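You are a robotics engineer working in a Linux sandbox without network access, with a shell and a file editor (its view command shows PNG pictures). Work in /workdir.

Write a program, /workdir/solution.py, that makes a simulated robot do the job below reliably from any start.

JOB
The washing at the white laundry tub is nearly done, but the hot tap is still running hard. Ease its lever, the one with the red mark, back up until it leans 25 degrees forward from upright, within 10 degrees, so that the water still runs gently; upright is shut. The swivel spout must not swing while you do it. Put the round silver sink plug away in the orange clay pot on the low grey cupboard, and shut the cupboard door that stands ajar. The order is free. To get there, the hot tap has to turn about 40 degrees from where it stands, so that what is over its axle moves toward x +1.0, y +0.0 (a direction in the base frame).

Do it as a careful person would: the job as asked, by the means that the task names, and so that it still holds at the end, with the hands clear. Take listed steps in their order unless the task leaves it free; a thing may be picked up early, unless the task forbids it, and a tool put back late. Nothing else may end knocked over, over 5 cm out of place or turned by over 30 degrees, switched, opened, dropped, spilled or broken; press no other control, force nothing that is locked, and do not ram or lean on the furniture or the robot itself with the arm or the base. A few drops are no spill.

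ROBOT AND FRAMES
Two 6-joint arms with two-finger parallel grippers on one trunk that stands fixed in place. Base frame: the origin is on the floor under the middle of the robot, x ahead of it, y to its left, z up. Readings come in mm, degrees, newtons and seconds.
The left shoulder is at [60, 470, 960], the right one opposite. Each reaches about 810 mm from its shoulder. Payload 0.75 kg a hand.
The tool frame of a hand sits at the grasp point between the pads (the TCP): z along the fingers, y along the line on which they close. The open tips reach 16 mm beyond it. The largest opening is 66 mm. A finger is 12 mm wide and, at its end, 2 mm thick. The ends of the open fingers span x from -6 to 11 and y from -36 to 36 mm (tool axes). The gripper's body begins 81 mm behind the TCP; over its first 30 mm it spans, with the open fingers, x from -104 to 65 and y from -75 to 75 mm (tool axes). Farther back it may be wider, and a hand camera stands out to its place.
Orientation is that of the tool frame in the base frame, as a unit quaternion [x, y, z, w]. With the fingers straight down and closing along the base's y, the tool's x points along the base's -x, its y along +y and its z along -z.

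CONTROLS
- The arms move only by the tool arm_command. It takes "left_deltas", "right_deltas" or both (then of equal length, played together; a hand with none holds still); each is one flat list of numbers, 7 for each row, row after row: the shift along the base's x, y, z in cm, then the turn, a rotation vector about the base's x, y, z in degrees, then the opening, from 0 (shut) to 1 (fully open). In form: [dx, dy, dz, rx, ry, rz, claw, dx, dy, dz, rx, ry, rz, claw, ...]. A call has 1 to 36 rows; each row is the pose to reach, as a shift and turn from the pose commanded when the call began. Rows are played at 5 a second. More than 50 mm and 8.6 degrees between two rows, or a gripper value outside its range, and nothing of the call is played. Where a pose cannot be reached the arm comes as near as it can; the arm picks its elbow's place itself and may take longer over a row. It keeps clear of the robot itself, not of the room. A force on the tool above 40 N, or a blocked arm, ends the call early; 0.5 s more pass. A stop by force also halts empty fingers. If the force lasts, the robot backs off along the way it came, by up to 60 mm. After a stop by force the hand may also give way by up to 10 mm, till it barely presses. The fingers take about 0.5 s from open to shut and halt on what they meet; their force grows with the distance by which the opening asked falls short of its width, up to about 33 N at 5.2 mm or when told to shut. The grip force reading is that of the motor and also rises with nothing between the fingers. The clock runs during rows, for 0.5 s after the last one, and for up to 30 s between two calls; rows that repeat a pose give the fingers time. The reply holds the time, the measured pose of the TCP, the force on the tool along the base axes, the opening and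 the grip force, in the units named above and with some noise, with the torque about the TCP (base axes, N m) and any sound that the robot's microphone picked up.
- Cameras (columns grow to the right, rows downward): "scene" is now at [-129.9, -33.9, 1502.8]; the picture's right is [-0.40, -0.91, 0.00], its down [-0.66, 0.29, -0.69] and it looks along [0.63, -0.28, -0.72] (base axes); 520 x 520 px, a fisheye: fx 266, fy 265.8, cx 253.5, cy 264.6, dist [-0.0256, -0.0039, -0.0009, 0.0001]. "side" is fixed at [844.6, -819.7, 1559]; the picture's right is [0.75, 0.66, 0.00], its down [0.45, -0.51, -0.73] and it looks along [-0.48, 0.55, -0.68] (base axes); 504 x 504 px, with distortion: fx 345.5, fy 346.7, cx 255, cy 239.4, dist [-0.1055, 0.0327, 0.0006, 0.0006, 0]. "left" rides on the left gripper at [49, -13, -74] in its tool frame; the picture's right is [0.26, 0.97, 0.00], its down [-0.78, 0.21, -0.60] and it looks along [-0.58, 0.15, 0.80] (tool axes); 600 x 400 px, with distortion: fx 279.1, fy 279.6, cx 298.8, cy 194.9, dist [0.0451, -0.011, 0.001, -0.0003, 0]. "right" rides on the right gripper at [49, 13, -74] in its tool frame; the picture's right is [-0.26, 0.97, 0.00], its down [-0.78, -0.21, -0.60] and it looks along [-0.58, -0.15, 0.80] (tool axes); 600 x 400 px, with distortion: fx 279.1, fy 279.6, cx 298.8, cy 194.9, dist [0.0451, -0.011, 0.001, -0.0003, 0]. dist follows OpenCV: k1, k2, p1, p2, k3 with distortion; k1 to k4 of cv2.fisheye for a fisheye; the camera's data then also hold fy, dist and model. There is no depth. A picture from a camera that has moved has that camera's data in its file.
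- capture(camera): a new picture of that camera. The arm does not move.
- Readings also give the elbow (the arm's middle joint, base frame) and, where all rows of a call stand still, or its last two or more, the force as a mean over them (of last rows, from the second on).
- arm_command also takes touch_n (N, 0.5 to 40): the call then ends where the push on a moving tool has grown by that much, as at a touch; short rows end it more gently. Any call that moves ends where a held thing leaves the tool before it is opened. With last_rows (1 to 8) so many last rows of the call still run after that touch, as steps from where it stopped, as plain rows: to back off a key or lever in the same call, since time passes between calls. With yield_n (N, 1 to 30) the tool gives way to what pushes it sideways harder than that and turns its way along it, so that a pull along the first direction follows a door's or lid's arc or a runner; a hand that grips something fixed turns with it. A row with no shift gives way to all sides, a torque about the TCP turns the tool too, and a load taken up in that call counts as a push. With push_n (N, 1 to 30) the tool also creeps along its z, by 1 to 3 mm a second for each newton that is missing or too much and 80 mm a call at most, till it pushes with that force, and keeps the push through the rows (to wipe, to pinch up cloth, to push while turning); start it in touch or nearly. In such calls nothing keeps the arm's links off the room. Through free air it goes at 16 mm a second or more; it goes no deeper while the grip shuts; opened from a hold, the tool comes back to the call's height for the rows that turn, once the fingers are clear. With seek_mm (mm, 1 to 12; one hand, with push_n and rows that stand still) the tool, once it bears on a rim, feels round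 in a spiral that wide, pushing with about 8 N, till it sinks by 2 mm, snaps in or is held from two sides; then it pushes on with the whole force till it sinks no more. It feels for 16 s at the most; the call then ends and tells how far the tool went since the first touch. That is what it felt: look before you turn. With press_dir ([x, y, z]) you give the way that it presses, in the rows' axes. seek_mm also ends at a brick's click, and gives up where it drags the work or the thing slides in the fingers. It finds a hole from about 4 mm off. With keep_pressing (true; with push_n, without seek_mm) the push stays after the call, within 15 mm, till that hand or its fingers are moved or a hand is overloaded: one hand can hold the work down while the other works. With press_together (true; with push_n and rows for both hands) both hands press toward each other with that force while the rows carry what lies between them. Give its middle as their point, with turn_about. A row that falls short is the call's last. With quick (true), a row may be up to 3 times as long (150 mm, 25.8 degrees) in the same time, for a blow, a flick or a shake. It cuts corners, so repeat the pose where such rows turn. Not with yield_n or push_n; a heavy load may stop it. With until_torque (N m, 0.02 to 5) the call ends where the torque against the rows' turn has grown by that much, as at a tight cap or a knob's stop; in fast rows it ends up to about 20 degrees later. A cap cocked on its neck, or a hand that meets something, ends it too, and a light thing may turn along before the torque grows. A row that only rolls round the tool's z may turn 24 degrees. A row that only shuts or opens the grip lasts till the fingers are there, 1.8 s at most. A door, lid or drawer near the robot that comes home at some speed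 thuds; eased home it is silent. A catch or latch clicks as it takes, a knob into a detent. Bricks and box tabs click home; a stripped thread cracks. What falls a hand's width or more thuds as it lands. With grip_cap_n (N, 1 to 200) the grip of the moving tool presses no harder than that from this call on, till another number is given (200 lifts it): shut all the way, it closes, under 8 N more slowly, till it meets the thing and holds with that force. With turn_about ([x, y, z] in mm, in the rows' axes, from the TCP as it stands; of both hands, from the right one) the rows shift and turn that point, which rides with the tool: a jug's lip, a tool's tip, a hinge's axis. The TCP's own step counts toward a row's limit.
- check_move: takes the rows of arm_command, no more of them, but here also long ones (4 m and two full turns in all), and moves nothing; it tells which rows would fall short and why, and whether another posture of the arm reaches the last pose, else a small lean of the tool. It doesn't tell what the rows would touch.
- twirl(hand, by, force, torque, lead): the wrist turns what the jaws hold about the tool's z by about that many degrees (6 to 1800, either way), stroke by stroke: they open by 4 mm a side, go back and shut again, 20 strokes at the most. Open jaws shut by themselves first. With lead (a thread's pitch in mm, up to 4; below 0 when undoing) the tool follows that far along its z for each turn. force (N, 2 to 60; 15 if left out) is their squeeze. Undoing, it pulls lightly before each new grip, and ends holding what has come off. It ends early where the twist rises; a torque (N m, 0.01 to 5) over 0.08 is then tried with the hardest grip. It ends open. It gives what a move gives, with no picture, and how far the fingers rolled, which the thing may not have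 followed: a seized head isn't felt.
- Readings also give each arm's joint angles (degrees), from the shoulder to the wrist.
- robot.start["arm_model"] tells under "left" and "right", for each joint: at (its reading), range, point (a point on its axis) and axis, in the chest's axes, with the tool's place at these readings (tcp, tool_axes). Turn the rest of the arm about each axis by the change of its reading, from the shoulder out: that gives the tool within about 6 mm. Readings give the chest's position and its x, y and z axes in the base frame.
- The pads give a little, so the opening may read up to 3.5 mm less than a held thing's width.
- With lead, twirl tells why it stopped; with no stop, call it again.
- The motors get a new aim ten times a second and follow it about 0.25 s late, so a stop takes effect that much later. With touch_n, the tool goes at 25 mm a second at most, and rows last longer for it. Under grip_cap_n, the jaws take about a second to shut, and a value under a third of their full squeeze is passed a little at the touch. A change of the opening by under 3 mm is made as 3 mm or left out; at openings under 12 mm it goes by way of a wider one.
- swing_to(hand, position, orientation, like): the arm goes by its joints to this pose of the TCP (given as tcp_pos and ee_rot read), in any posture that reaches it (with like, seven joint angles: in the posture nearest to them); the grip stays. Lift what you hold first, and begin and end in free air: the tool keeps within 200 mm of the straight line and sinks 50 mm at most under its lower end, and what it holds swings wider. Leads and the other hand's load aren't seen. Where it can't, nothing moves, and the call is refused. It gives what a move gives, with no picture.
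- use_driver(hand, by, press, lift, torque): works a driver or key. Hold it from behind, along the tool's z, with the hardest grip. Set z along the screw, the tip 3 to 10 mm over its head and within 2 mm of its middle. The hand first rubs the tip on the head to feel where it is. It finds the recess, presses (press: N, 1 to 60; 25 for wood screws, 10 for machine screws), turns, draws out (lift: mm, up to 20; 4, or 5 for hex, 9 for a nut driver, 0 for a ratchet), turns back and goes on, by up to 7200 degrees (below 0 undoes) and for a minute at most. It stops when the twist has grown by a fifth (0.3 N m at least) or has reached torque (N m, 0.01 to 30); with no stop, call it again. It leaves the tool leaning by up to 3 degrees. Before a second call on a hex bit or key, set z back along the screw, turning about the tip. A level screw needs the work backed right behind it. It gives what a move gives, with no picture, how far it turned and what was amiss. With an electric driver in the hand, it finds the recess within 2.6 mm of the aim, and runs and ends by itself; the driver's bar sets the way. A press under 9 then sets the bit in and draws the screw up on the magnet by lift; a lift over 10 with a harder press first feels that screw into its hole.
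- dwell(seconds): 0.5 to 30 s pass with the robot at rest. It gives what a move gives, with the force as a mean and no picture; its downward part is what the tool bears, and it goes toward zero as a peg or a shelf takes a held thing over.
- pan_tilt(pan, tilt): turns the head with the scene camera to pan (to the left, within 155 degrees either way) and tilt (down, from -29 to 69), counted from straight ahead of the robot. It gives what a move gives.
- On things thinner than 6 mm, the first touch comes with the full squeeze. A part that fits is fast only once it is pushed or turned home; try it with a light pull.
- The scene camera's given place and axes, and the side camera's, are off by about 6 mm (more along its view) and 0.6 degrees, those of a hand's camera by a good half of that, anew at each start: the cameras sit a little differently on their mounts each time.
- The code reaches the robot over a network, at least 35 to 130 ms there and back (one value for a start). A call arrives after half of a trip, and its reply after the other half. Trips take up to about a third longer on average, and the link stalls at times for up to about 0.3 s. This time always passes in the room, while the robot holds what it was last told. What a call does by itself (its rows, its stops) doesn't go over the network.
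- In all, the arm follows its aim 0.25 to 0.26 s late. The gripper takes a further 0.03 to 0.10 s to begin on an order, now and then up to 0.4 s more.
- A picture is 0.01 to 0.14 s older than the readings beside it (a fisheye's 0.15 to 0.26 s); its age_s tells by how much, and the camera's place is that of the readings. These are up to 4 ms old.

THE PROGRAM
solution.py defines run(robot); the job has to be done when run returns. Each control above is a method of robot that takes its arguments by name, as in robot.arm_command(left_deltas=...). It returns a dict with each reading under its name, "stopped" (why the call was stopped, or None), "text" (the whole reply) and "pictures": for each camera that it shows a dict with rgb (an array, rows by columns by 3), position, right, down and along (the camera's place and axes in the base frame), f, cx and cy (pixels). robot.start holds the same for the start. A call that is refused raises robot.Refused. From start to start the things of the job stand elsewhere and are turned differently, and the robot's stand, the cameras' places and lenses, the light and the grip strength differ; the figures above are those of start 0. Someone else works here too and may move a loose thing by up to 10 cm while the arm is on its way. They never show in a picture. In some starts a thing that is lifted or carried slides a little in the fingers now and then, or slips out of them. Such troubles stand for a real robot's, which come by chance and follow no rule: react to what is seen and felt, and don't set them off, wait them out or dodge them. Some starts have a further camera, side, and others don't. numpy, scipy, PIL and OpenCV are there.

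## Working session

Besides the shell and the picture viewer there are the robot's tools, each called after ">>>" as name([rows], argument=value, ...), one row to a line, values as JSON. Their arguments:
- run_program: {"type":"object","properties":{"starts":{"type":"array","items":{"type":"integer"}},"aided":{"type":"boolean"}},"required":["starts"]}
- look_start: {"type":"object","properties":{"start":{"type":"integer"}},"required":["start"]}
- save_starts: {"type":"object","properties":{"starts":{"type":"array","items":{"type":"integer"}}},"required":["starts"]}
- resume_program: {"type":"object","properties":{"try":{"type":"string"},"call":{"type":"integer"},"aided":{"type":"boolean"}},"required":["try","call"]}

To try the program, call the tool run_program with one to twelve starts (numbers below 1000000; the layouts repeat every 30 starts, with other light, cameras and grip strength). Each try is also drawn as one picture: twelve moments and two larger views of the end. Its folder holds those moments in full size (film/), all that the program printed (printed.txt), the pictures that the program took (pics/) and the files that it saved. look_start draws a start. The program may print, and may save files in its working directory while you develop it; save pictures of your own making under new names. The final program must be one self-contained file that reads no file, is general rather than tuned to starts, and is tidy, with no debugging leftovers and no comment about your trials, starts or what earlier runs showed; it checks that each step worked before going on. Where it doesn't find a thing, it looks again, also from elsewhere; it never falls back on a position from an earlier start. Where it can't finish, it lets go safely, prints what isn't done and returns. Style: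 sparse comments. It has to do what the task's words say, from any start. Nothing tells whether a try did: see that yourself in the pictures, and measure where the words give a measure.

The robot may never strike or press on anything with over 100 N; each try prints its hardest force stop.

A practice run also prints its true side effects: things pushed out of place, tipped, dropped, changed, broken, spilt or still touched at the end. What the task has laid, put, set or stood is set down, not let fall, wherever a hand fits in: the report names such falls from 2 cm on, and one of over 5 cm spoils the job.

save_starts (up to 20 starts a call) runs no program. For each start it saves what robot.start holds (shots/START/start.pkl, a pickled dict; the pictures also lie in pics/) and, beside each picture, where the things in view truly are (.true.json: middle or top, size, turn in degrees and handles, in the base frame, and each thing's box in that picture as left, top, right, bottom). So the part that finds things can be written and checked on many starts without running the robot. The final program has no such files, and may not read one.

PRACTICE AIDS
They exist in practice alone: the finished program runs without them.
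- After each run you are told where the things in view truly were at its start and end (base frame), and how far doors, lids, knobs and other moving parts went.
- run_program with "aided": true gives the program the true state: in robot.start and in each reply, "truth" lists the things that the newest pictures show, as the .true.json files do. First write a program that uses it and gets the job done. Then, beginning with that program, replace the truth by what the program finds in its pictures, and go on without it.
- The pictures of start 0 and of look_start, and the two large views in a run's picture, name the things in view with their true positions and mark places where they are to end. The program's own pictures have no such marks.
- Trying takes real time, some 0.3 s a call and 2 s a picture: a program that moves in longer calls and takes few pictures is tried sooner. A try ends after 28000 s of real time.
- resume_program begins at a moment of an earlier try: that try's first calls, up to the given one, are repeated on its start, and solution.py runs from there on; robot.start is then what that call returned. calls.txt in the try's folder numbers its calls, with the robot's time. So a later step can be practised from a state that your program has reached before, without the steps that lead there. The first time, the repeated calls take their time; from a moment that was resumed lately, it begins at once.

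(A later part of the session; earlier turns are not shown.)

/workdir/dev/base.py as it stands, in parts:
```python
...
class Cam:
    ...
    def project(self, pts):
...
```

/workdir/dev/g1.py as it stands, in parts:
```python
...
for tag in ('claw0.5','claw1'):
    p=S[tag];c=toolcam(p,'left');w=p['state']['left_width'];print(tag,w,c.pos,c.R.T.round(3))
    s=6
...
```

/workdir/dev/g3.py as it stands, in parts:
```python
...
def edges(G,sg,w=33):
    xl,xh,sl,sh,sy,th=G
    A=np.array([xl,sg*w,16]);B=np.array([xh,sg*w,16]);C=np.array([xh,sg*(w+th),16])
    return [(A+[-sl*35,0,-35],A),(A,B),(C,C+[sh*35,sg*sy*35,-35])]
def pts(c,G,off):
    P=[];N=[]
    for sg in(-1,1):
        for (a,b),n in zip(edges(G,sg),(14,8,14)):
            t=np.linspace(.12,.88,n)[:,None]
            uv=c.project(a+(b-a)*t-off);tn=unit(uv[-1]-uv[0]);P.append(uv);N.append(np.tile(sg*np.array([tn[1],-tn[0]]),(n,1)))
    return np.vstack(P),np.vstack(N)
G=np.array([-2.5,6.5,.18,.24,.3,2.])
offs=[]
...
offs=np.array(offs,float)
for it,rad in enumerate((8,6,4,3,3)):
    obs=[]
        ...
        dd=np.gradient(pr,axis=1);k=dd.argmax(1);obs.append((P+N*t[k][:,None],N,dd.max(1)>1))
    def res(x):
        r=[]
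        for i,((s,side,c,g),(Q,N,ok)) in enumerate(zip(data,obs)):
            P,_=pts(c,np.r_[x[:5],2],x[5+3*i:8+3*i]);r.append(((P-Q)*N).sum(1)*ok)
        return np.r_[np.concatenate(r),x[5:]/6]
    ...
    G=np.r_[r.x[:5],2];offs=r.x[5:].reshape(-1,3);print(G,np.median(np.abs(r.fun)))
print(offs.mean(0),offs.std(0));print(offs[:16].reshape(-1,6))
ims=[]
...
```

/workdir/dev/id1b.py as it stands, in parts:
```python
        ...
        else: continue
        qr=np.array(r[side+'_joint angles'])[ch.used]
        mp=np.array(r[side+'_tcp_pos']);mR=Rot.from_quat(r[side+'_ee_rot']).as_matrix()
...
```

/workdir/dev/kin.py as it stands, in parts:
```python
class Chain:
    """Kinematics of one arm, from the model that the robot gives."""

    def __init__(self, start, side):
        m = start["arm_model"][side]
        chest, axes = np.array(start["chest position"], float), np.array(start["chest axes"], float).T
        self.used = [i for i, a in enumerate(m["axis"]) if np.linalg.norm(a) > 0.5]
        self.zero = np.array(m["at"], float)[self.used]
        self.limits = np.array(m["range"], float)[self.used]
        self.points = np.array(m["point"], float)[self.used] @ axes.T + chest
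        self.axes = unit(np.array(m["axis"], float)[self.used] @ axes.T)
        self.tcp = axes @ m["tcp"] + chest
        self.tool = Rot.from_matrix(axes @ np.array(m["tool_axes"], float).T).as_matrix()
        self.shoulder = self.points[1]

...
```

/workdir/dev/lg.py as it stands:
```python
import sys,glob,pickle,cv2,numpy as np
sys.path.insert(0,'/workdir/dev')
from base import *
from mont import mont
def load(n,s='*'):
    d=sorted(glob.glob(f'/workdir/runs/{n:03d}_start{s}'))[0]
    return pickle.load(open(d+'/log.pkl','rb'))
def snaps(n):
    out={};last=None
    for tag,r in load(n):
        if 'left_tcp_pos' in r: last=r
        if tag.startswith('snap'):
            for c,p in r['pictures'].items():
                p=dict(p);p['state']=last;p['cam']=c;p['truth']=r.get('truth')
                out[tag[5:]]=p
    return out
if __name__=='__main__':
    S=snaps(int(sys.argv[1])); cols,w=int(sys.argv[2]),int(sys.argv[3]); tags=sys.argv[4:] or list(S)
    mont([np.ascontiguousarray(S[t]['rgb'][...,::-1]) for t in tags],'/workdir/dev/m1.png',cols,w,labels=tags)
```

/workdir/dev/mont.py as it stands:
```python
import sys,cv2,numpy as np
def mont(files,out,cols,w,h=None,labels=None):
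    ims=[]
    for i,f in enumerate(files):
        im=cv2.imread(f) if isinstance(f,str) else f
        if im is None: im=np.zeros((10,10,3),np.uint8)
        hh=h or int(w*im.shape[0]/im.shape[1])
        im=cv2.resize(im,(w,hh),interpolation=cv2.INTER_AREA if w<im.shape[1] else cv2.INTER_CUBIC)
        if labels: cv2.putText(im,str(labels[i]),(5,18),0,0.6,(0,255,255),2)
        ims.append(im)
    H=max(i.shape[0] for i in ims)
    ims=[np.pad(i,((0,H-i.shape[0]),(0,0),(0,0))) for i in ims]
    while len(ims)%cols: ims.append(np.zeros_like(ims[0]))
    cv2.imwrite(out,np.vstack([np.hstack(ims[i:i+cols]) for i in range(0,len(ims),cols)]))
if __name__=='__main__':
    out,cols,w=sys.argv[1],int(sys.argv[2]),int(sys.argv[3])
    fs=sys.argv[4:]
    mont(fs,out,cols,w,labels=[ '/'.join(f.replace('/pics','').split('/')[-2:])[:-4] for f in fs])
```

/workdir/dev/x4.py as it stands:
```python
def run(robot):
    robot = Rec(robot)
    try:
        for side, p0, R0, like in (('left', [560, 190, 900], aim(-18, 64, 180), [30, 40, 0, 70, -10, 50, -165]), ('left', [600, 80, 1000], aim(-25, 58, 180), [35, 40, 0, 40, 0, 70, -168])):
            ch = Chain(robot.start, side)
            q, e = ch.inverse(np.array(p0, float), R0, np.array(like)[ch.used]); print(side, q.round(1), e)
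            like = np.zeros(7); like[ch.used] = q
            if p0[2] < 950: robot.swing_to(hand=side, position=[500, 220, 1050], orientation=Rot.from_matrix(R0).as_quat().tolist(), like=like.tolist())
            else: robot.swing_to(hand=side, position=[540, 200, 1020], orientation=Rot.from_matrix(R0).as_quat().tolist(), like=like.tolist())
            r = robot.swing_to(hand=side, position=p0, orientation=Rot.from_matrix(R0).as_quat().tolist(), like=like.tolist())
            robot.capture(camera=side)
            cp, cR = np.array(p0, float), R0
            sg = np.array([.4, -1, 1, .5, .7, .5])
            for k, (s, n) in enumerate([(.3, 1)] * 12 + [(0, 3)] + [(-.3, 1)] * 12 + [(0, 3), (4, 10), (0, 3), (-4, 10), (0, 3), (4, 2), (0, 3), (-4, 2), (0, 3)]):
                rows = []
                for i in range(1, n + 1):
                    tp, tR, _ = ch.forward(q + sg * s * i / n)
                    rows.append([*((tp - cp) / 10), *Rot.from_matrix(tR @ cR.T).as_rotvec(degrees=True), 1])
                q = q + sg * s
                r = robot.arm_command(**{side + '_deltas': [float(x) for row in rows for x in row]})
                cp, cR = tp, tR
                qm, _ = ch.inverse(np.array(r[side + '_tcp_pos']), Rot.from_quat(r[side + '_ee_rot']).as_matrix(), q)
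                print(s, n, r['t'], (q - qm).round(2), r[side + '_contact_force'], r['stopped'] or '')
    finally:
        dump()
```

View /workdir/dev/m1.png

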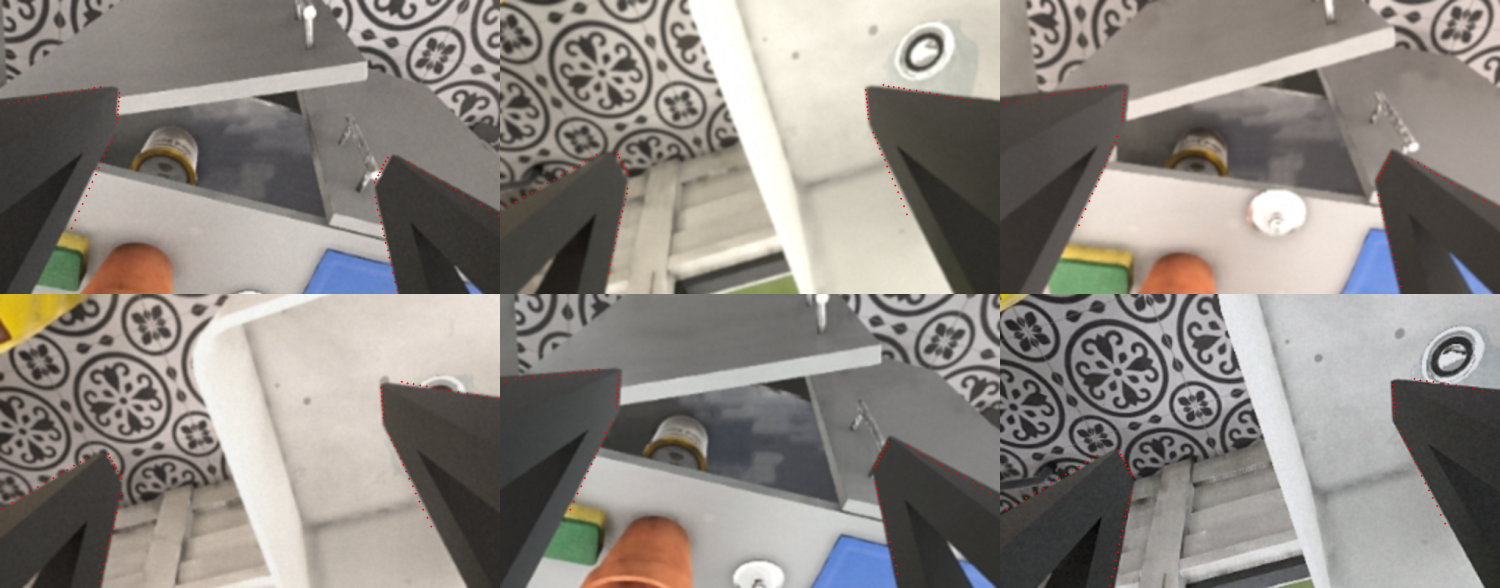

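```bash
cd /workdir/dev; python3 - <<'E'
s=open('g3.py').read()
s=s.replace("xl,xh,sl,sh,sy,th=G","xl,xh,sl,sh,sy,th,toe=G").replace("A+[-sl*35,0,-35]","A+[-sl*35,sg*toe*35,-35]")
s=s.replace("G=np.array([-2.5,6.5,.18,.24,.3,2.])","G=np.array([-2.,8.,.17,.22,.3,2.,.04])")
a=s.index("    def res(x):");b=s.index("print(offs.mean(0)")
s=s[:a]+'''    free=[0,1,2,3,4,6]
    def res(x):
        r=[];GG=G.copy();GG[free]=x[:6]
        for i,((s,side,c,g),(Q,N,ok)) in enumerate(zip(data,obs)):
            P,_=pts(c,GG,x[6+3*i:9+3*i]);r.append(((P-Q)*N).sum(1)*ok)
        return np.r_[np.concatenate(r),x[6:]/3]
    x=np.r_[G[free],offs.ravel()]
    r0=res(x);J=np.array([(res(x+np.eye(len(x))[k]*1e-3)-r0)/1e-3 for k in range(len(x))]).T
    dx=np.zeros(len(x))
    for _ in range(10):
        w=1/(1+((r0+J@dx)/1.0)**2);w[-120:]=1
        dx=-np.linalg.solve(J.T@(J*w[:,None])+1e-6*np.eye(len(x)),J.T@(w*r0))
    x=x+dx;G[free]=x[:6];offs=x[6:].reshape(-1,3);print(G.round(3).tolist(),np.median(np.abs(res(x))))
'''+s[b:]
s=s.replace("(8,6,4,3,3)","(8,6,5,4,3,3,3)")
open('g3.py','w').write(s)
E
time python3 g3.py
```

```text
[(279, 299, 195), (279, 299, 195), (279, 299, 195), (279, 299, 195), (279, 299, 195), (279, 299, 195), (279, 299, 195), (279, 299, 195), (279, 299, 195), (279, 299, 195)]
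[-1.424, 8.531, 0.319, 0.212, 0.381, 2.0, 0.085] 0.2827331599387105
[-1.436, 8.508, 0.346, 0.213, 0.389, 2.0, 0.092] 0.2736675113358804
[-1.459, 8.517, 0.348, 0.209, 0.4, 2.0, 0.094] 0.25681096350146715
[-1.445, 8.513, 0.349, 0.208, 0.404, 2.0, 0.094] 0.25112362424182105
[-1.455, 8.514, 0.349, 0.207, 0.409, 2.0, 0.094] 0.2553689590296401
[-1.466, 8.517, 0.35, 0.207, 0.408, 2.0, 0.095] 0.2504054542028954
[-1.454, 8.511, 0.349, 0.206, 0.41, 2.0, 0.094] 0.252709554362311
[-0.    0.6  -0.67] [2.52 2.14 3.32]
[[ 0.26 -1.45  1.49  2.61  3.1  -5.1 ]
 [ 1.44 -3.28 -2.31  1.48  1.06  3.18]
 [-0.82 -1.08 -2.16  1.23 -1.22  1.29]
 [-5.    1.28  1.69 -0.97  0.07 -0.9 ]
 [-4.66  1.75  4.72 -3.54  0.14  0.24]
 [ 0.6   1.22 -3.4   3.12  3.32 -5.15]
 [ 0.55 -0.68 -3.29 -1.61  0.77  2.52]
 [-0.52 -1.5  -3.97  0.26  0.05  0.27]]
real	0m33.541s
user	0m32.902s
sys	0m0.215s
```

```bash
cd /workdir/dev; cat > g4.py <<'E'
from lg import *
S=snaps(3)
def toolcam(p,side):
    st=p['state'];R=Rot.from_quat(st[side+'_ee_rot']).as_matrix();t=np.array(st[side+'_tcp_pos'])
    c=Cam(p);c.pos=R.T@(c.pos-t);c.R=R.T@c.R;return c
ims=[]
for tag in ('claw0.25',):
    p=S[tag];c=toolcam(p,'left');w=p['state']['left_width'];c.pos=c.pos+[-.82,-1.08,-2.16]
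    s=6
    Z,X=np.meshgrid(np.arange(-90,30,1/s),np.arange(-40,50,1/s))
    uv=c.project(np.stack([X,w/2+.094*(16-Z),Z],-1)).astype(np.float32)
    im=cv2.remap(p['rgb'][...,::-1],uv[...,0],uv[...,1],cv2.INTER_CUBIC)
    im=(255*(im/255.)**.55).astype(np.uint8)
    for z in range(-90,30,10):
        cv2.line(im,((z+90)*s,0),((z+90)*s,999),(0,255,255),1);cv2.putText(im,str(z),((z+90)*s+2,12),0,.4,(0,0,255))
    for x in range(-40,50,10):
        cv2.line(im,(0,(x+40)*s),(999,(x+40)*s),(0,255,255),1);cv2.putText(im,str(x),(2,(x+40)*s-2),0,.4,(0,0,255))
    ims.append(im)
L=load(5)
for name,kw,r,_ in L:
    if name=='capture': ims.append(np.ascontiguousarray(r['pictures']['left']['rgb'][...,::-1]))
L=load(4,4)
for name,kw,r,_ in L:
    if name=='capture' and 'left' in r['pictures']: ims.append(np.ascontiguousarray(r['pictures']['left']['rgb'][...,::-1]))
mont(ims,'/workdir/dev/m1.png',2,720)
E
python3 g4.py
```

```text
(no output)
```

View /workdir/dev/m1.png

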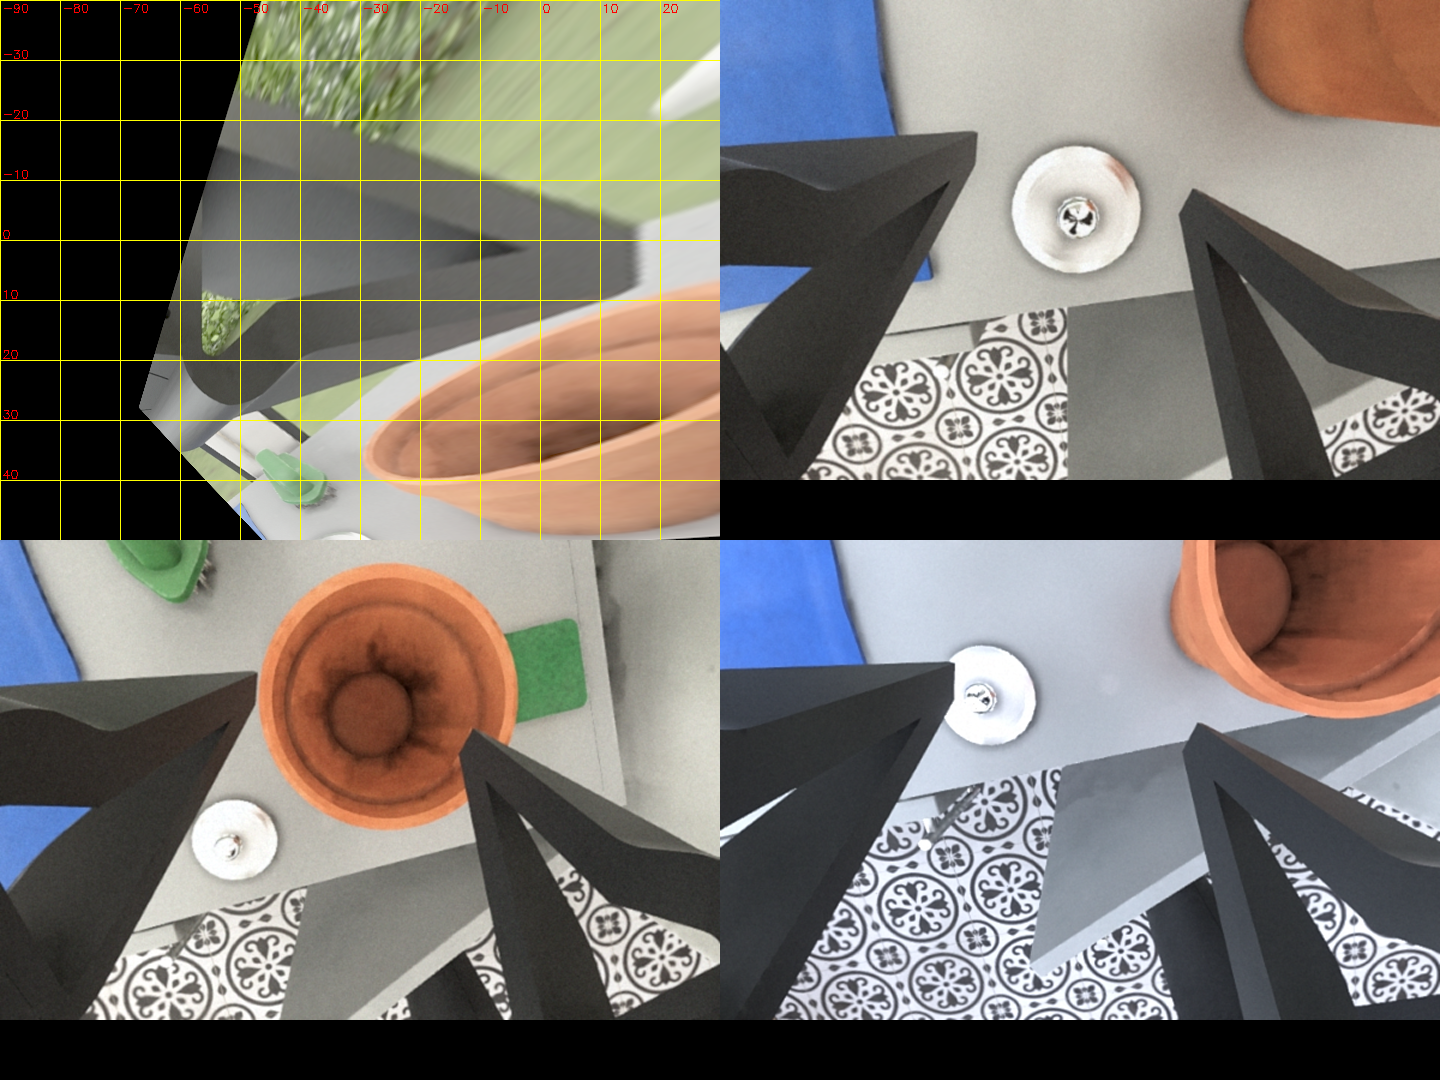

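```bash
cd /workdir/dev; cat > p1_head.py <<'E'
"""Ease the hot tap back, shut the cupboard door, and put the sink plug into the clay pot.

The arms' readings are a few degrees off the truth, so every target is measured by the camera of the
hand that is to touch it, again and again as the hand comes nearer. Units are mm, degrees and newtons.
"""
import copy

import cv2
import numpy as np
from scipy.optimize import least_squares
from scipy.spatial.transform import Rotation as Rot

UP = np.array([0.0, 0.0, 1.0])


class Failed(Exception):
    """A step cannot be finished."""


# ---------------------------------------------------------------- geometry

def unit(v):
    v = np.asarray(v, float)
    return v / np.linalg.norm(v, axis=-1, keepdims=True)


def turn(rotvec):
    return Rot.from_rotvec(rotvec, degrees=True).as_matrix()


def turn_between(start, end):
    return Rot.from_matrix(end @ start.T).as_rotvec(degrees=True)


def heading(v):
    return np.degrees(np.arctan2(v[1], v[0]))


def toward(yaw, rise=0.0):
    a, e = np.radians(yaw), np.radians(rise)
    return np.stack(np.broadcast_arrays(np.cos(a) * np.cos(e), np.sin(a) * np.cos(e), np.sin(e)), -1)


def aim(yaw, dip, roll=0.0):
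    """Tool axes for fingers that head along yaw and point down by dip; roll 0 has the camera below."""
    level = np.array([[0, 0, 1.0], [0, 1, 0], [-1, 0, 0]])
    return Rot.from_euler("ZYX", [yaw, dip, roll], degrees=True).as_matrix() @ level


def sample(image, uv, outside=0.0):
    flat = np.ascontiguousarray(uv, np.float32).reshape(-1, 2)
    rows = -(-len(flat) // 1024)
    grid = np.resize(flat, (rows, 1024, 2))
    out = cv2.remap(image, grid, None, cv2.INTER_LINEAR, borderValue=(outside,) * 4)
    return out.reshape((-1,) + image.shape[2:])[:len(flat)].reshape(uv.shape[:-1] + image.shape[2:])


def blur(image, sigma):
    return cv2.GaussianBlur(np.asarray(image, np.float32), (0, 0), sigma)


def climb(score, centre, spread, first=2000, rounds=10):
    """Maximise a score that takes many guesses at once: a wide random scan, then ever narrower ones."""
    rng = np.random.default_rng(0)
    spread = np.asarray(spread, float)
    guesses = centre + spread * rng.uniform(-1, 1, (first, len(spread)))
    values = np.concatenate([score(part) for part in np.array_split(guesses, first // 400 + 1)])
    for k in range(rounds):
        keep = np.argsort(-values)[:max(2, 12 - 2 * k)]
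        guesses, values = guesses[keep], values[keep]
        near = guesses[rng.integers(len(keep), size=300)]
        near = near + spread * 0.2 * 0.72**k * rng.normal(size=near.shape)
        guesses, values = np.vstack([guesses, near]), np.r_[values, score(near)]
    return guesses[values.argmax()], values.max()


class View:
    """A picture with its camera."""

    def __init__(self, picture):
        self.rgb = np.asarray(picture["rgb"], np.float32)
        self.pos = np.array(picture["position"], float)
        self.R = Rot.from_matrix(np.array([picture[k] for k in ("right", "down", "along")], float).T).as_matrix()
        self.focal = np.array([picture["f"], picture.get("fy", picture["f"])], float)
        self.centre = np.array([picture["cx"], picture["cy"]], float)
        self.dist = np.array(picture.get("dist", np.zeros(5)), float)
        self.fisheye = picture.get("model") == "fisheye"
        self.clear = np.ones(self.rgb.shape[:2], np.float32)

    def moved(self, rotvec, about, shift=0.0):
        view = copy.copy(self)
        view.R, view.pos = turn(rotvec) @ self.R, about + turn(rotvec) @ (self.pos - about) + shift
        return view

    def project(self, points):
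        x, y, z = np.moveaxis((np.asarray(points) - self.pos) @ self.R, -1, 0)
        d = self.dist
        if self.fisheye:
            r = np.hypot(x, y) + 1e-9
            t = np.arctan2(r, z)
            scale = t * np.polyval(np.r_[d[3::-1], 1], t * t) / r
            return np.stack([x * scale, y * scale], -1) * self.focal + self.centre
        x, y = x / np.maximum(z, 1), y / np.maximum(z, 1)
        r2 = np.minimum(x * x + y * y, 3.0)
        scale = 1 + r2 * (d[0] + r2 * (d[1] + r2 * d[4])) + 2 * d[2] * y + 2 * d[3] * x
        return np.stack([x * scale + d[3] * r2, y * scale + d[2] * r2], -1) * self.focal + self.centre

    def rays(self, uv):
        flat = ((np.asarray(uv, float) - self.centre) / self.focal).reshape(-1, 1, 2)
        undistort = cv2.fisheye.undistortPoints if self.fisheye else cv2.undistortPoints
        xy = undistort(flat, np.eye(3), self.dist).reshape(-1, 2)
        return unit(np.c_[xy, np.ones(len(xy))] @ self.R.T).reshape(np.shape(uv)[:-1] + (3,))

    def on_level(self, uv, z):
        d = self.rays(uv)
        return self.pos + d * (z - self.pos[2]) / d[..., 2:]


# ---------------------------------------------------------------- the arms

class Chain:
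    """Kinematics of one arm, from the model that the robot gives."""

    def __init__(self, start, side):
        m = start["arm_model"][side]
        chest, axes = np.array(start["chest position"], float), np.array(start["chest axes"], float).T
        self.used = [i for i, a in enumerate(m["axis"]) if np.linalg.norm(a) > 0.5]
        self.zero = np.array(m["at"], float)[self.used]
        self.limits = np.array(m["range"], float)[self.used]
        self.points = np.array(m["point"], float)[self.used] @ axes.T + chest
        self.axes = unit(np.array(m["axis"], float)[self.used] @ axes.T)
        self.tcp = axes @ m["tcp"] + chest
        self.tool = Rot.from_matrix(axes @ np.array(m["tool_axes"], float).T).as_matrix()
        self.shoulder = self.points[1]
        self.span = np.linalg.norm(self.points[2] - self.shoulder) + np.linalg.norm(self.points[4] - self.points[2])
        self.hand_length = np.linalg.norm(self.tcp - self.points[4])

    def forward(self, q):
        R, t, points, axes = np.eye(3), np.zeros(3), [], []
        for step, point, axis in zip(turn(self.axes * (q - self.zero)[:, None]), self.points, self.axes):
            points.append(R @ point + t)
            axes.append(R @ axis)
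            t = t + R @ (point - step @ point)
            R = R @ step
        pos = R @ self.tcp + t
        jacobian = np.radians(np.vstack([np.cross(axes, pos - np.array(points)).T, 200 * np.array(axes).T]))
        return pos, R @ self.tool, jacobian

    def inverse(self, pos, R, q):
        """The joint angles near q that give a tool pose, or None."""
        for _ in range(60):
            p, M, J = self.forward(q)
            miss = np.r_[pos - p, 200 * np.radians(turn_between(M, R))]
            if np.linalg.norm(miss) < 0.05:
                return q
            step = np.linalg.solve(J.T @ J + 0.005 * np.eye(6), J.T @ miss)
            q = np.clip(q + step * min(1, 15 / np.abs(step).max()), *self.limits.T)
        return None

    def spare_reach(self, pos, R):
        return self.span - np.linalg.norm(pos - self.hand_length * R[:, 2] - self.shoulder)


# A finger's tip in tool axes, from the pad's middle line outward, and how its edges run back from there.
TIP_Z, TIP_X, TIP_THICK = 16.0, (-1.45, 8.5), 2.0
INNER_EDGE, OUTER_EDGE = np.array([-0.35, 0.094, -1]), np.array([0.206, 0.41, -1])


def finger_corners(width, back):
    """Corners of both fingers' cross-sections at these distances behind the tips."""
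    back = np.asarray(back, float)[:, None]
    xs = TIP_X[0] + INNER_EDGE[0] * back, TIP_X[1] + OUTER_EDGE[0] * back + np.clip(back - 55, 0, 5)
    ys = width / 2 + INNER_EDGE[1] * back, width / 2 + TIP_THICK + OUTER_EDGE[1] * np.minimum(back, 65)
    one = np.vstack([np.hstack([x, y, TIP_Z - back]) for x in xs for y in ys])
    return one, one * [1, -1, 1]


class Hand:
    """One arm. Each joint stays put until its command has crossed a band of friction; moves allow for that."""

    BAND = np.array([0.15, 1.05, 0.35, 0.15, 0.25, 0.15])
    SAG = np.array([0, -1.6, -0.3, 0, 0, 0])

    def __init__(self, robot, side):
        self.robot, self.side = robot, side
        self.chain = Chain(robot.start, side)
        self.claw, self.slack = 1.0, np.zeros(6)
        self.lens_error = np.zeros(3)
        self.read(robot.start)
        camera = View(robot.start["pictures"][side])
        self.lens = self.R.T @ (camera.pos - self.pos)

    def read(self, reply):
        self.pos = np.array(reply[self.side + "_tcp_pos"], float)
        self.R = Rot.from_quat(reply[self.side + "_ee_rot"]).as_matrix()
        self.q = np.array(reply[self.side + "_joint angles"], float)[self.chain.used]
        self.force = np.array(reply[self.side + "_contact_force"], float)
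        self.width, self.stopped, self.text = reply[self.side + "_width"], reply["stopped"], reply["text"]

    def posture(self, pos, R, wrist=1):
        """Joint angles for a pose, elbow up, with the wrist bent down (1) or up (-1); None if out of reach."""
        waist = heading(pos - self.chain.hand_length * R[:, 2] - self.chain.shoulder) * np.sign(self.chain.axes[0, 2])
        for roll in (0, -150, 150):
            q = self.chain.inverse(pos, R, np.array([waist, 20, 80, 0, 50 * wrist, roll], float))
            if q is not None and q[2] > 15 and abs(q[3]) < 120 and q[4] * wrist > 0:
                return q
        return None

    def plan(self, pos, R, step):
        shift, spin = pos - self.pos, turn_between(self.R, R)
        p, M, _ = self.chain.forward(self.q)
        count = int(max(np.linalg.norm(shift) / step, np.linalg.norm(spin) / 6)) + 1
        path = [self.q]
        for k in np.arange(1, count + 1) / count:
            q = self.chain.inverse(p + k * shift, turn(k * spin) @ M, path[-1])
            if q is None or np.abs(q - path[-1]).max() > 30:
                return None
            path.append(q)
        return path[1:]

    def play(self, path, **options):
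        slack, last, rows = self.slack, self.q, []
        p0, R0, _ = self.chain.forward(self.q + self.SAG + slack)
        for q in path:
            slack, last = np.clip(slack + 20 * (q - last), -self.BAND, self.BAND), q
            p, R, _ = self.chain.forward(q + self.SAG + slack)
            rows += [*(p - p0) / 10, *turn_between(R0, R), self.claw]
        self.read(self.robot.arm_command(**{self.side + "_deltas": [float(v) for v in rows]}, **options))
        self.slack = np.zeros(6) if self.stopped else np.clip(slack + 0.5 * (last - self.q), -self.BAND, self.BAND)

    def move(self, pos, R=None, step=18.0, within=5.0, **options):
        """Go in a straight line, `step` a row, and correct what is left. False if the move was stopped."""
        R = self.R if R is None else R
        for _ in range(5):
            path = self.plan(np.asarray(pos, float), R, step)
            if path is None:
                raise Failed(f"the {self.side} hand cannot reach {np.round(pos).tolist()}")
            self.play(path[:34] + [path[:34][-1]], **options)
            if self.stopped:
                return False
            if np.linalg.norm(pos - self.pos) < within and np.linalg.norm(turn_between(self.R, R)) < 1.5:
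                break
            step = min(step, 10.0)
        return True

    def swing(self, pos, R, wrist=1):
        """Go through free air by the joints, into the posture with this bend of the wrist."""
        q = self.posture(np.asarray(pos, float), R, wrist)
        if q is None:
            raise Failed(f"the {self.side} hand cannot reach {np.round(pos).tolist()}")
        like = np.zeros(7)
        like[self.chain.used] = q
        self.read(self.robot.swing_to(hand=self.side, position=[float(v) for v in pos],
                                      orientation=Rot.from_matrix(R).as_quat().tolist(), like=like.tolist()))
        self.slack = np.clip(q - self.q - self.SAG, -self.BAND, self.BAND)

    def set_claw(self, claw, **options):
        self.claw = claw
        self.play([self.q] * 3, **options)

    def look(self):
        """A picture from the hand, its camera's place corrected and its own fingers masked."""
        view = View(self.robot.capture(camera=self.side)["pictures"][self.side])
        view.pos = view.pos + self.R @ self.lens_error
        view.tcp = self.pos
        for corners in finger_corners(self.width, [0, 30, 55, 60, 68]):
            outline = cv2.convexHull(view.project(self.pos + corners @ self.R.T).astype(np.int32))
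            cv2.fillConvexPoly(view.clear, outline, 0)
        view.clear = cv2.erode(view.clear, np.ones((9, 9)))
        return view

    def calibrate(self, view):
        """Find where the camera truly sits on the hand, from the outline of the dark open fingers."""
        run = np.linspace(0.12, 0.88, 12)[:, None]
        low, high = (np.array([x, self.width / 2, TIP_Z]) for x in TIP_X)
        out = high + [0, TIP_THICK, 0]
        edges = np.array([low + 35 * INNER_EDGE * (1 - run), low + (high - low) * run, out + 35 * OUTER_EDGE * run])
        edges = self.pos + np.vstack([edges, edges * [1, -1, 1]]) @ self.R.T
        uv = view.project(edges)
        normal = unit(uv[:, -1:] - uv[:, :1])[..., ::-1] * [1, -1] * np.repeat([1, -1], 3)[:, None, None]
        shade = np.log(blur(view.rgb.max(2), 1.0) + 40)

        def score(errors):
            at = view.project(edges - (errors @ self.R.T)[:, None, None])
            rise = sum(sample(shade, at + k * normal) - sample(shade, at - k * normal) for k in (1.0, 3.0))
            return np.tanh(rise).mean((1, 2))

        error, fit = climb(score, np.zeros(3), [9, 9, 11], first=6000, rounds=12)
        if fit > 0.4:
            self.lens_error = self.lens_error + error
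        return fit > 0.4


E
cat > p2_plugsee.py <<'E'
# ---------------------------------------------------------------- seeing the pot and the plug

POT_HEIGHT, POT_RADIUS, POT_MOUTH = 115.0, 62.0, 55.5
POT_FLOOR_Z, POT_FLOOR_RADIUS = 8.0, 33.5
POT_LEVELS = np.array([0, 20, 40, 60, 80, 92, 115.0])
POT_OUTSIDE = np.array([39.5, 43.5, 47.5, 51.5, 55.5, 61, POT_RADIUS])
PLUG_RADIUS, PLUG_RIM_Z, KNOB_Z, KNOB_RADIUS = 34.0, 4.0, 23.0, 9.0
CIRCLE = toward(np.arange(0, 360, 5.0))


def off_outline(view, rays, foot, levels, radii):
    """How far rays pass outside a round upright thing that stands at foot."""
    reach = (foot[2] + levels - view.pos[2]) / np.minimum(rays[:, 2:], -0.05)
    across = view.pos[:2] + rays[:, None, :2] * reach[..., None] - foot[:2]
    return ((np.linalg.norm(across, axis=-1) - radii) * np.abs(rays[:, 2:]) ** 0.5).min(1)


def clay_blobs(view):
    """Outline pixels and area of each clay-coloured patch, largest first."""
    r, g, b = np.moveaxis(blur(view.rgb, 0.8), -1, 0)
    clay = ((r - g) / (r + g + 20) > 0.125) & (g > 0.95 * b) & (view.clear > 0)
    clay = cv2.morphologyEx(clay.astype(np.uint8), cv2.MORPH_OPEN, np.ones((3, 3)))
    inner = cv2.erode(view.clear, np.ones((5, 5)), borderValue=0)
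    contours = sorted(cv2.findContours(clay, cv2.RETR_EXTERNAL, cv2.CHAIN_APPROX_NONE)[0], key=cv2.contourArea)
    for contour in contours[:-5:-1]:
        uv = contour[:, 0]
        free = uv[inner[uv[:, 1], uv[:, 0]] > 0]
        if cv2.contourArea(contour) > 300 and len(free) > 50:
            outward = unit(free - uv.mean(0))
            yield (free + 0.5 * outward)[::len(free) // 200 + 1], uv.mean(0), cv2.contourArea(contour)


def find_pot(view, guess=None):
    """The middle of the pot's foot, from its outline and its size; None if no patch has its shape."""
    best, most = None, 0
    for outline, middle, area in clay_blobs(view):
        rays = view.rays(outline)
        starts = [view.pos + view.rays(middle) * view.focal[0] * 118 / area**0.5 - UP * POT_HEIGHT / 2]
        starts += [] if guess is None else [guess]
        for start in starts:
            def misses(foot):
                return off_outline(view, rays, foot, POT_LEVELS, POT_OUTSIDE)

            foot = least_squares(misses, start, loss="soft_l1", f_scale=2.0).x
            foot = least_squares(misses, foot, loss="cauchy", f_scale=1.0).x
            distance = np.linalg.norm(foot - view.pos)
            share = np.mean(np.abs(misses(foot)) < 1.5 + distance / 250)
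            seen = area / (view.focal[0] * 118 / distance) ** 2
            if share > 0.6 and seen > 0.25 and distance < 1500 and share * area > most:
                best, most = foot, share * area
    return best


def level_by_pot(view, foot):
    """The turn that sets the view upright and the pot's foot then, from the rim and the dark ring round its floor."""
    shade = np.log(blur(view.rgb[..., 0], 1.2) + 20)

    def ring(shifts):
        centres = (foot + UP * POT_FLOOR_Z + np.c_[shifts, np.zeros(len(shifts))])[:, None]
        inside, on = (sample(shade, view.project(centres + CIRCLE * (POT_FLOOR_RADIUS + d))) for d in (-4, 0))
        return np.tanh(5 * (inside - on)).mean(1)

    shift, fit = climb(ring, np.zeros(2), [15, 15])
    if fit < 0.4:
        return None
    rim = foot + UP * POT_HEIGHT
    axis = unit(rim - foot - UP * POT_FLOOR_Z - np.r_[shift, 0])
    return np.degrees(np.cross(axis, UP))


def plug_candidates(view, top_z, near, radius):
    """Places on the cupboard's top where a bright disc of the plug's size shows, the likeliest first."""
    cell = 2.0
    steps = np.arange(-radius, radius + 1, cell)
    grid = np.stack(np.broadcast_arrays(near[0] + steps[None], near[1] + steps[:, None], top_z + PLUG_RIM_Z), -1)
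    uv = view.project(grid)
    rgb, clear = sample(view.rgb, uv), cv2.erode(sample(view.clear, uv), np.ones((3, 3)))
    shade = np.log(blur(rgb.min(2), 0.8) + 30)
    gx, gy = (cv2.Sobel(shade, cv2.CV_32F, *d) / 8 for d in ((1, 0), (0, 1)))
    weight = clear / np.hypot(np.hypot(gx, gy), 0.02)
    y, x = np.mgrid[-22:23, -22:23] * cell
    r = np.hypot(x, y) + 1e-6
    ring = np.exp(-0.5 * ((r - PLUG_RADIUS) / 1.5) ** 2)
    ring /= ring.sum()
    votes = cv2.filter2D(gx * weight, -1, -ring * x / r) + cv2.filter2D(gy * weight, -1, -ring * y / r)
    peaks = np.argwhere((votes == cv2.dilate(votes, np.ones((15, 15)))) & (votes > 0.25))
    peaks = sorted(peaks, key=lambda p: -votes[tuple(p)])[:4]
    return [grid[tuple(p)] - UP * PLUG_RIM_Z for p in peaks]


def fit_plug(view, foot):
    """Fit the rim of a plug that lies near foot: its foot, and the share of the rim that was found."""
    shade = blur(view.rgb.min(2), 0.8)
    for window in (7.0, 3.5, 2.0):
        radii = PLUG_RADIUS + np.linspace(-window, window, 41)
        uv = view.project(foot + UP * PLUG_RIM_Z + CIRCLE[:, None] * radii[:, None])
        fall = -np.gradient(sample(shade, uv), radii, axis=1)
        pixel = np.linalg.norm(foot - view.pos) / view.focal[0]
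        usable = (sample(view.clear, uv).min(1) > 0.99) & (fall.max(1) * pixel > 2.5)
        if usable.sum() < 20:
            return foot, 0.0
        rays = view.rays(uv[np.arange(len(uv)), fall.argmax(1)][usable])

        def misses(at):
            return off_outline(view, rays, at, np.array([PLUG_RIM_Z]), PLUG_RADIUS)

        foot = least_squares(misses, foot, loss="cauchy", f_scale=0.7).x
    return foot, np.sum(np.abs(misses(foot)) < 0.6 + 0.6 * pixel) / len(CIRCLE)


def find_plug(view, top_z, near, radius):
    best, most = None, 0.45
    for guess in plug_candidates(view, top_z, near, radius):
        foot, share = fit_plug(view, guess)
        if share > most and abs(foot[2] - top_z) < 15 + 0.06 * np.linalg.norm(foot - view.pos):
            best, most = foot, share
    return best


E
cat > t1.py <<'E'
import pickle,json,time
exec(open('p1_head.py').read());exec(open('p2_plugsee.py').read())
np.set_printoptions(linewidth=200,precision=1,suppress=True)
class Fake:
    def __init__(s,d): s.start=d
    def capture(s,camera): return s.start
for s in range(20):
    d=pickle.load(open(f'../shots/{s}/start.pkl','rb'))
    T={t['name']:t for t in json.load(open(f'../shots/{s}/pics/000_left.true.json'))['things']}
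    h=Hand(Fake(d),'left');t0=time.time();ok=h.calibrate(h.look());v=h.look();t1=time.time()
    r=Hand(Fake(d),'right');ok2=r.calibrate(r.look())
    pot=find_pot(v);tp=np.array(T['clay pot']['centre'])-[0,0,58];tq=np.array(T['plug']['centre'])-[0,0,13]
    plug=find_plug(v,pot[2],pot,350) if pot is not None else None
    sp=find_pot(View(d['pictures']['scene']))
    print(s,ok,h.lens_error,ok2,r.lens_error,'pot',None if pot is None else pot-tp,'plug',None if plug is None else plug-tq,'scene pot',None if sp is None else sp-tp,round(t1-t0,2),round(time.time()-t1,2))
E
python3 t1.py
```

```text
0 True [ 0.1 -1.3  2.1] True [ 2.5  3.1 -3.9] pot [ 4.  -2.8  3.3] plug [ 28.2   1.9 -10.3] scene pot [-14.4   2.4   9.6] 0.1 0.41
1 True [ 1.3 -3.1 -1.7] True [1.3 1.  3.7] pot [ 8.1 42.6  3. ] plug [ 11.   38.3 -14.8] scene pot None 0.1 0.4
2 True [-0.9 -1.  -1.6] True [ 1.2 -1.3  2.2] pot [ 5.5  4.  -1. ] plug [ 22.6  10.7 -13.5] scene pot None 0.19 0.27
3 True [-5.1  1.3  2.2] True [-1.  -0.  -0.5] pot [14.8 -5.7 20.1] plug [25.4 -1.7  8. ] scene pot [13.4 12.1  8.7] 0.09 0.27
4 True [-4.6  1.9  5.9] True [-3.7  0.1  1.2] pot [ 7.4 -7.1  7. ] plug [  6.2  -6.4 -19.6] scene pot [20.2  2.5 -8.8] 0.22 0.49
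5 True [ 0.5  1.3 -2.9] True [ 3.   3.3 -4.2] pot [19.5 33.8  6. ] plug [18.4 38.8  2.6] scene pot None 0.09 0.29
6 True [ 0.4 -0.7 -3. ] True [-1.8  0.7  3.4] pot [-5.5  0.4 -9.1] plug [  6.8   6.4 -38.2] scene pot None 0.1 0.28
7 True [-0.7 -1.4 -3.1] True [ 0.3 -0.1  0.7] pot [9.3 5.3 8.1] plug [23.3 10.5 -4. ] scene pot [ 16.3   8.5 -22.2] 0.09 0.28
8 True [1.  2.6 0.4] True [-3.4 -5.7  0.8] pot [12.1 15.3  9.7] plug [17.3 17.8 -7.4] scene pot None 0.2 0.4
9 True [0.  1.  2.4] True [-1.2  2.1 -4.3] pot [11.7 19.5 13.2] plug [16.5 20.5 -4.6] scene pot None 0.11 0.29
10 True [-1.4  0.6 -4.3] True [ 1.   0.8 -2.3] pot [ 5.3 17.7 -1.2] plug [ 24.4  26.9 -11.7] scene pot None 0.1 0.3
11 True [ 1.1  1.5 -5. ] True [-4.3  1.1  0.7] pot [-6.5 -6.7 -6.1] plug [  6.4  -0.7 -28.7] scene pot None 0.1 0.88
12 True [ 2.3  4.  -3.6] True [-1.5 -0.8 -0.8] pot [-16.8 -27.9 -14.1] plug [ 18.1 -27.1 -50. ] scene pot None 0.23 0.85
13 True [-2.8  3.   1.2] True [ 5.9  1.4 -4.7] pot [-2.5 -2.8 -0.8] plug [ 25.4   8.6 -31.4] scene pot [-5.1  7.1  5.8] 0.22 0.64
14 True [-4.4  1.7  4.3] True [ 0.7 -2.   1.3] pot [ -0.4  12.8 -18.3] plug [  9.9  20.4 -27.6] scene pot None 0.2 0.52
15 True [ 0.4 -1.3 -0.1] True [2.  3.6 2.1] pot [  7.5 -11.1  12.2] plug [18.1 -8.4 -4.1] scene pot [-1.9 -2.9  1.4] 0.15 0.39
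16 True [1.  0.  1.5] True [-0.1  0.7 -0.8] pot [-14.9 -29.9  -6. ] plug [ 21.2 -26.4 -51.5] scene pot [ 8.7  4.4 -2.1] 0.1 0.29
17 True [ 5.4 -1.7 -2.8] True [-0.9 -0.4  4.7] pot [13.5 17.4  5. ] plug [18.1 24.9  0.1] scene pot None 0.09 0.29
18 True [ 3.9 -1.7 -3.9] True [ 1.2 -2.8 -3. ] pot [8.  8.3 9. ] plug [ 23.7  12.7 -17.7] scene pot None 0.09 0.27
19 True [ 1.4  2.5 -2.7] True [ 3.   1.9 -0.8] pot [ 8.9 21.6  8.5] plug [ 23.6  33.  -11.1] scene pot [-0.6  0.7 -3.3] 0.09 0.28
```

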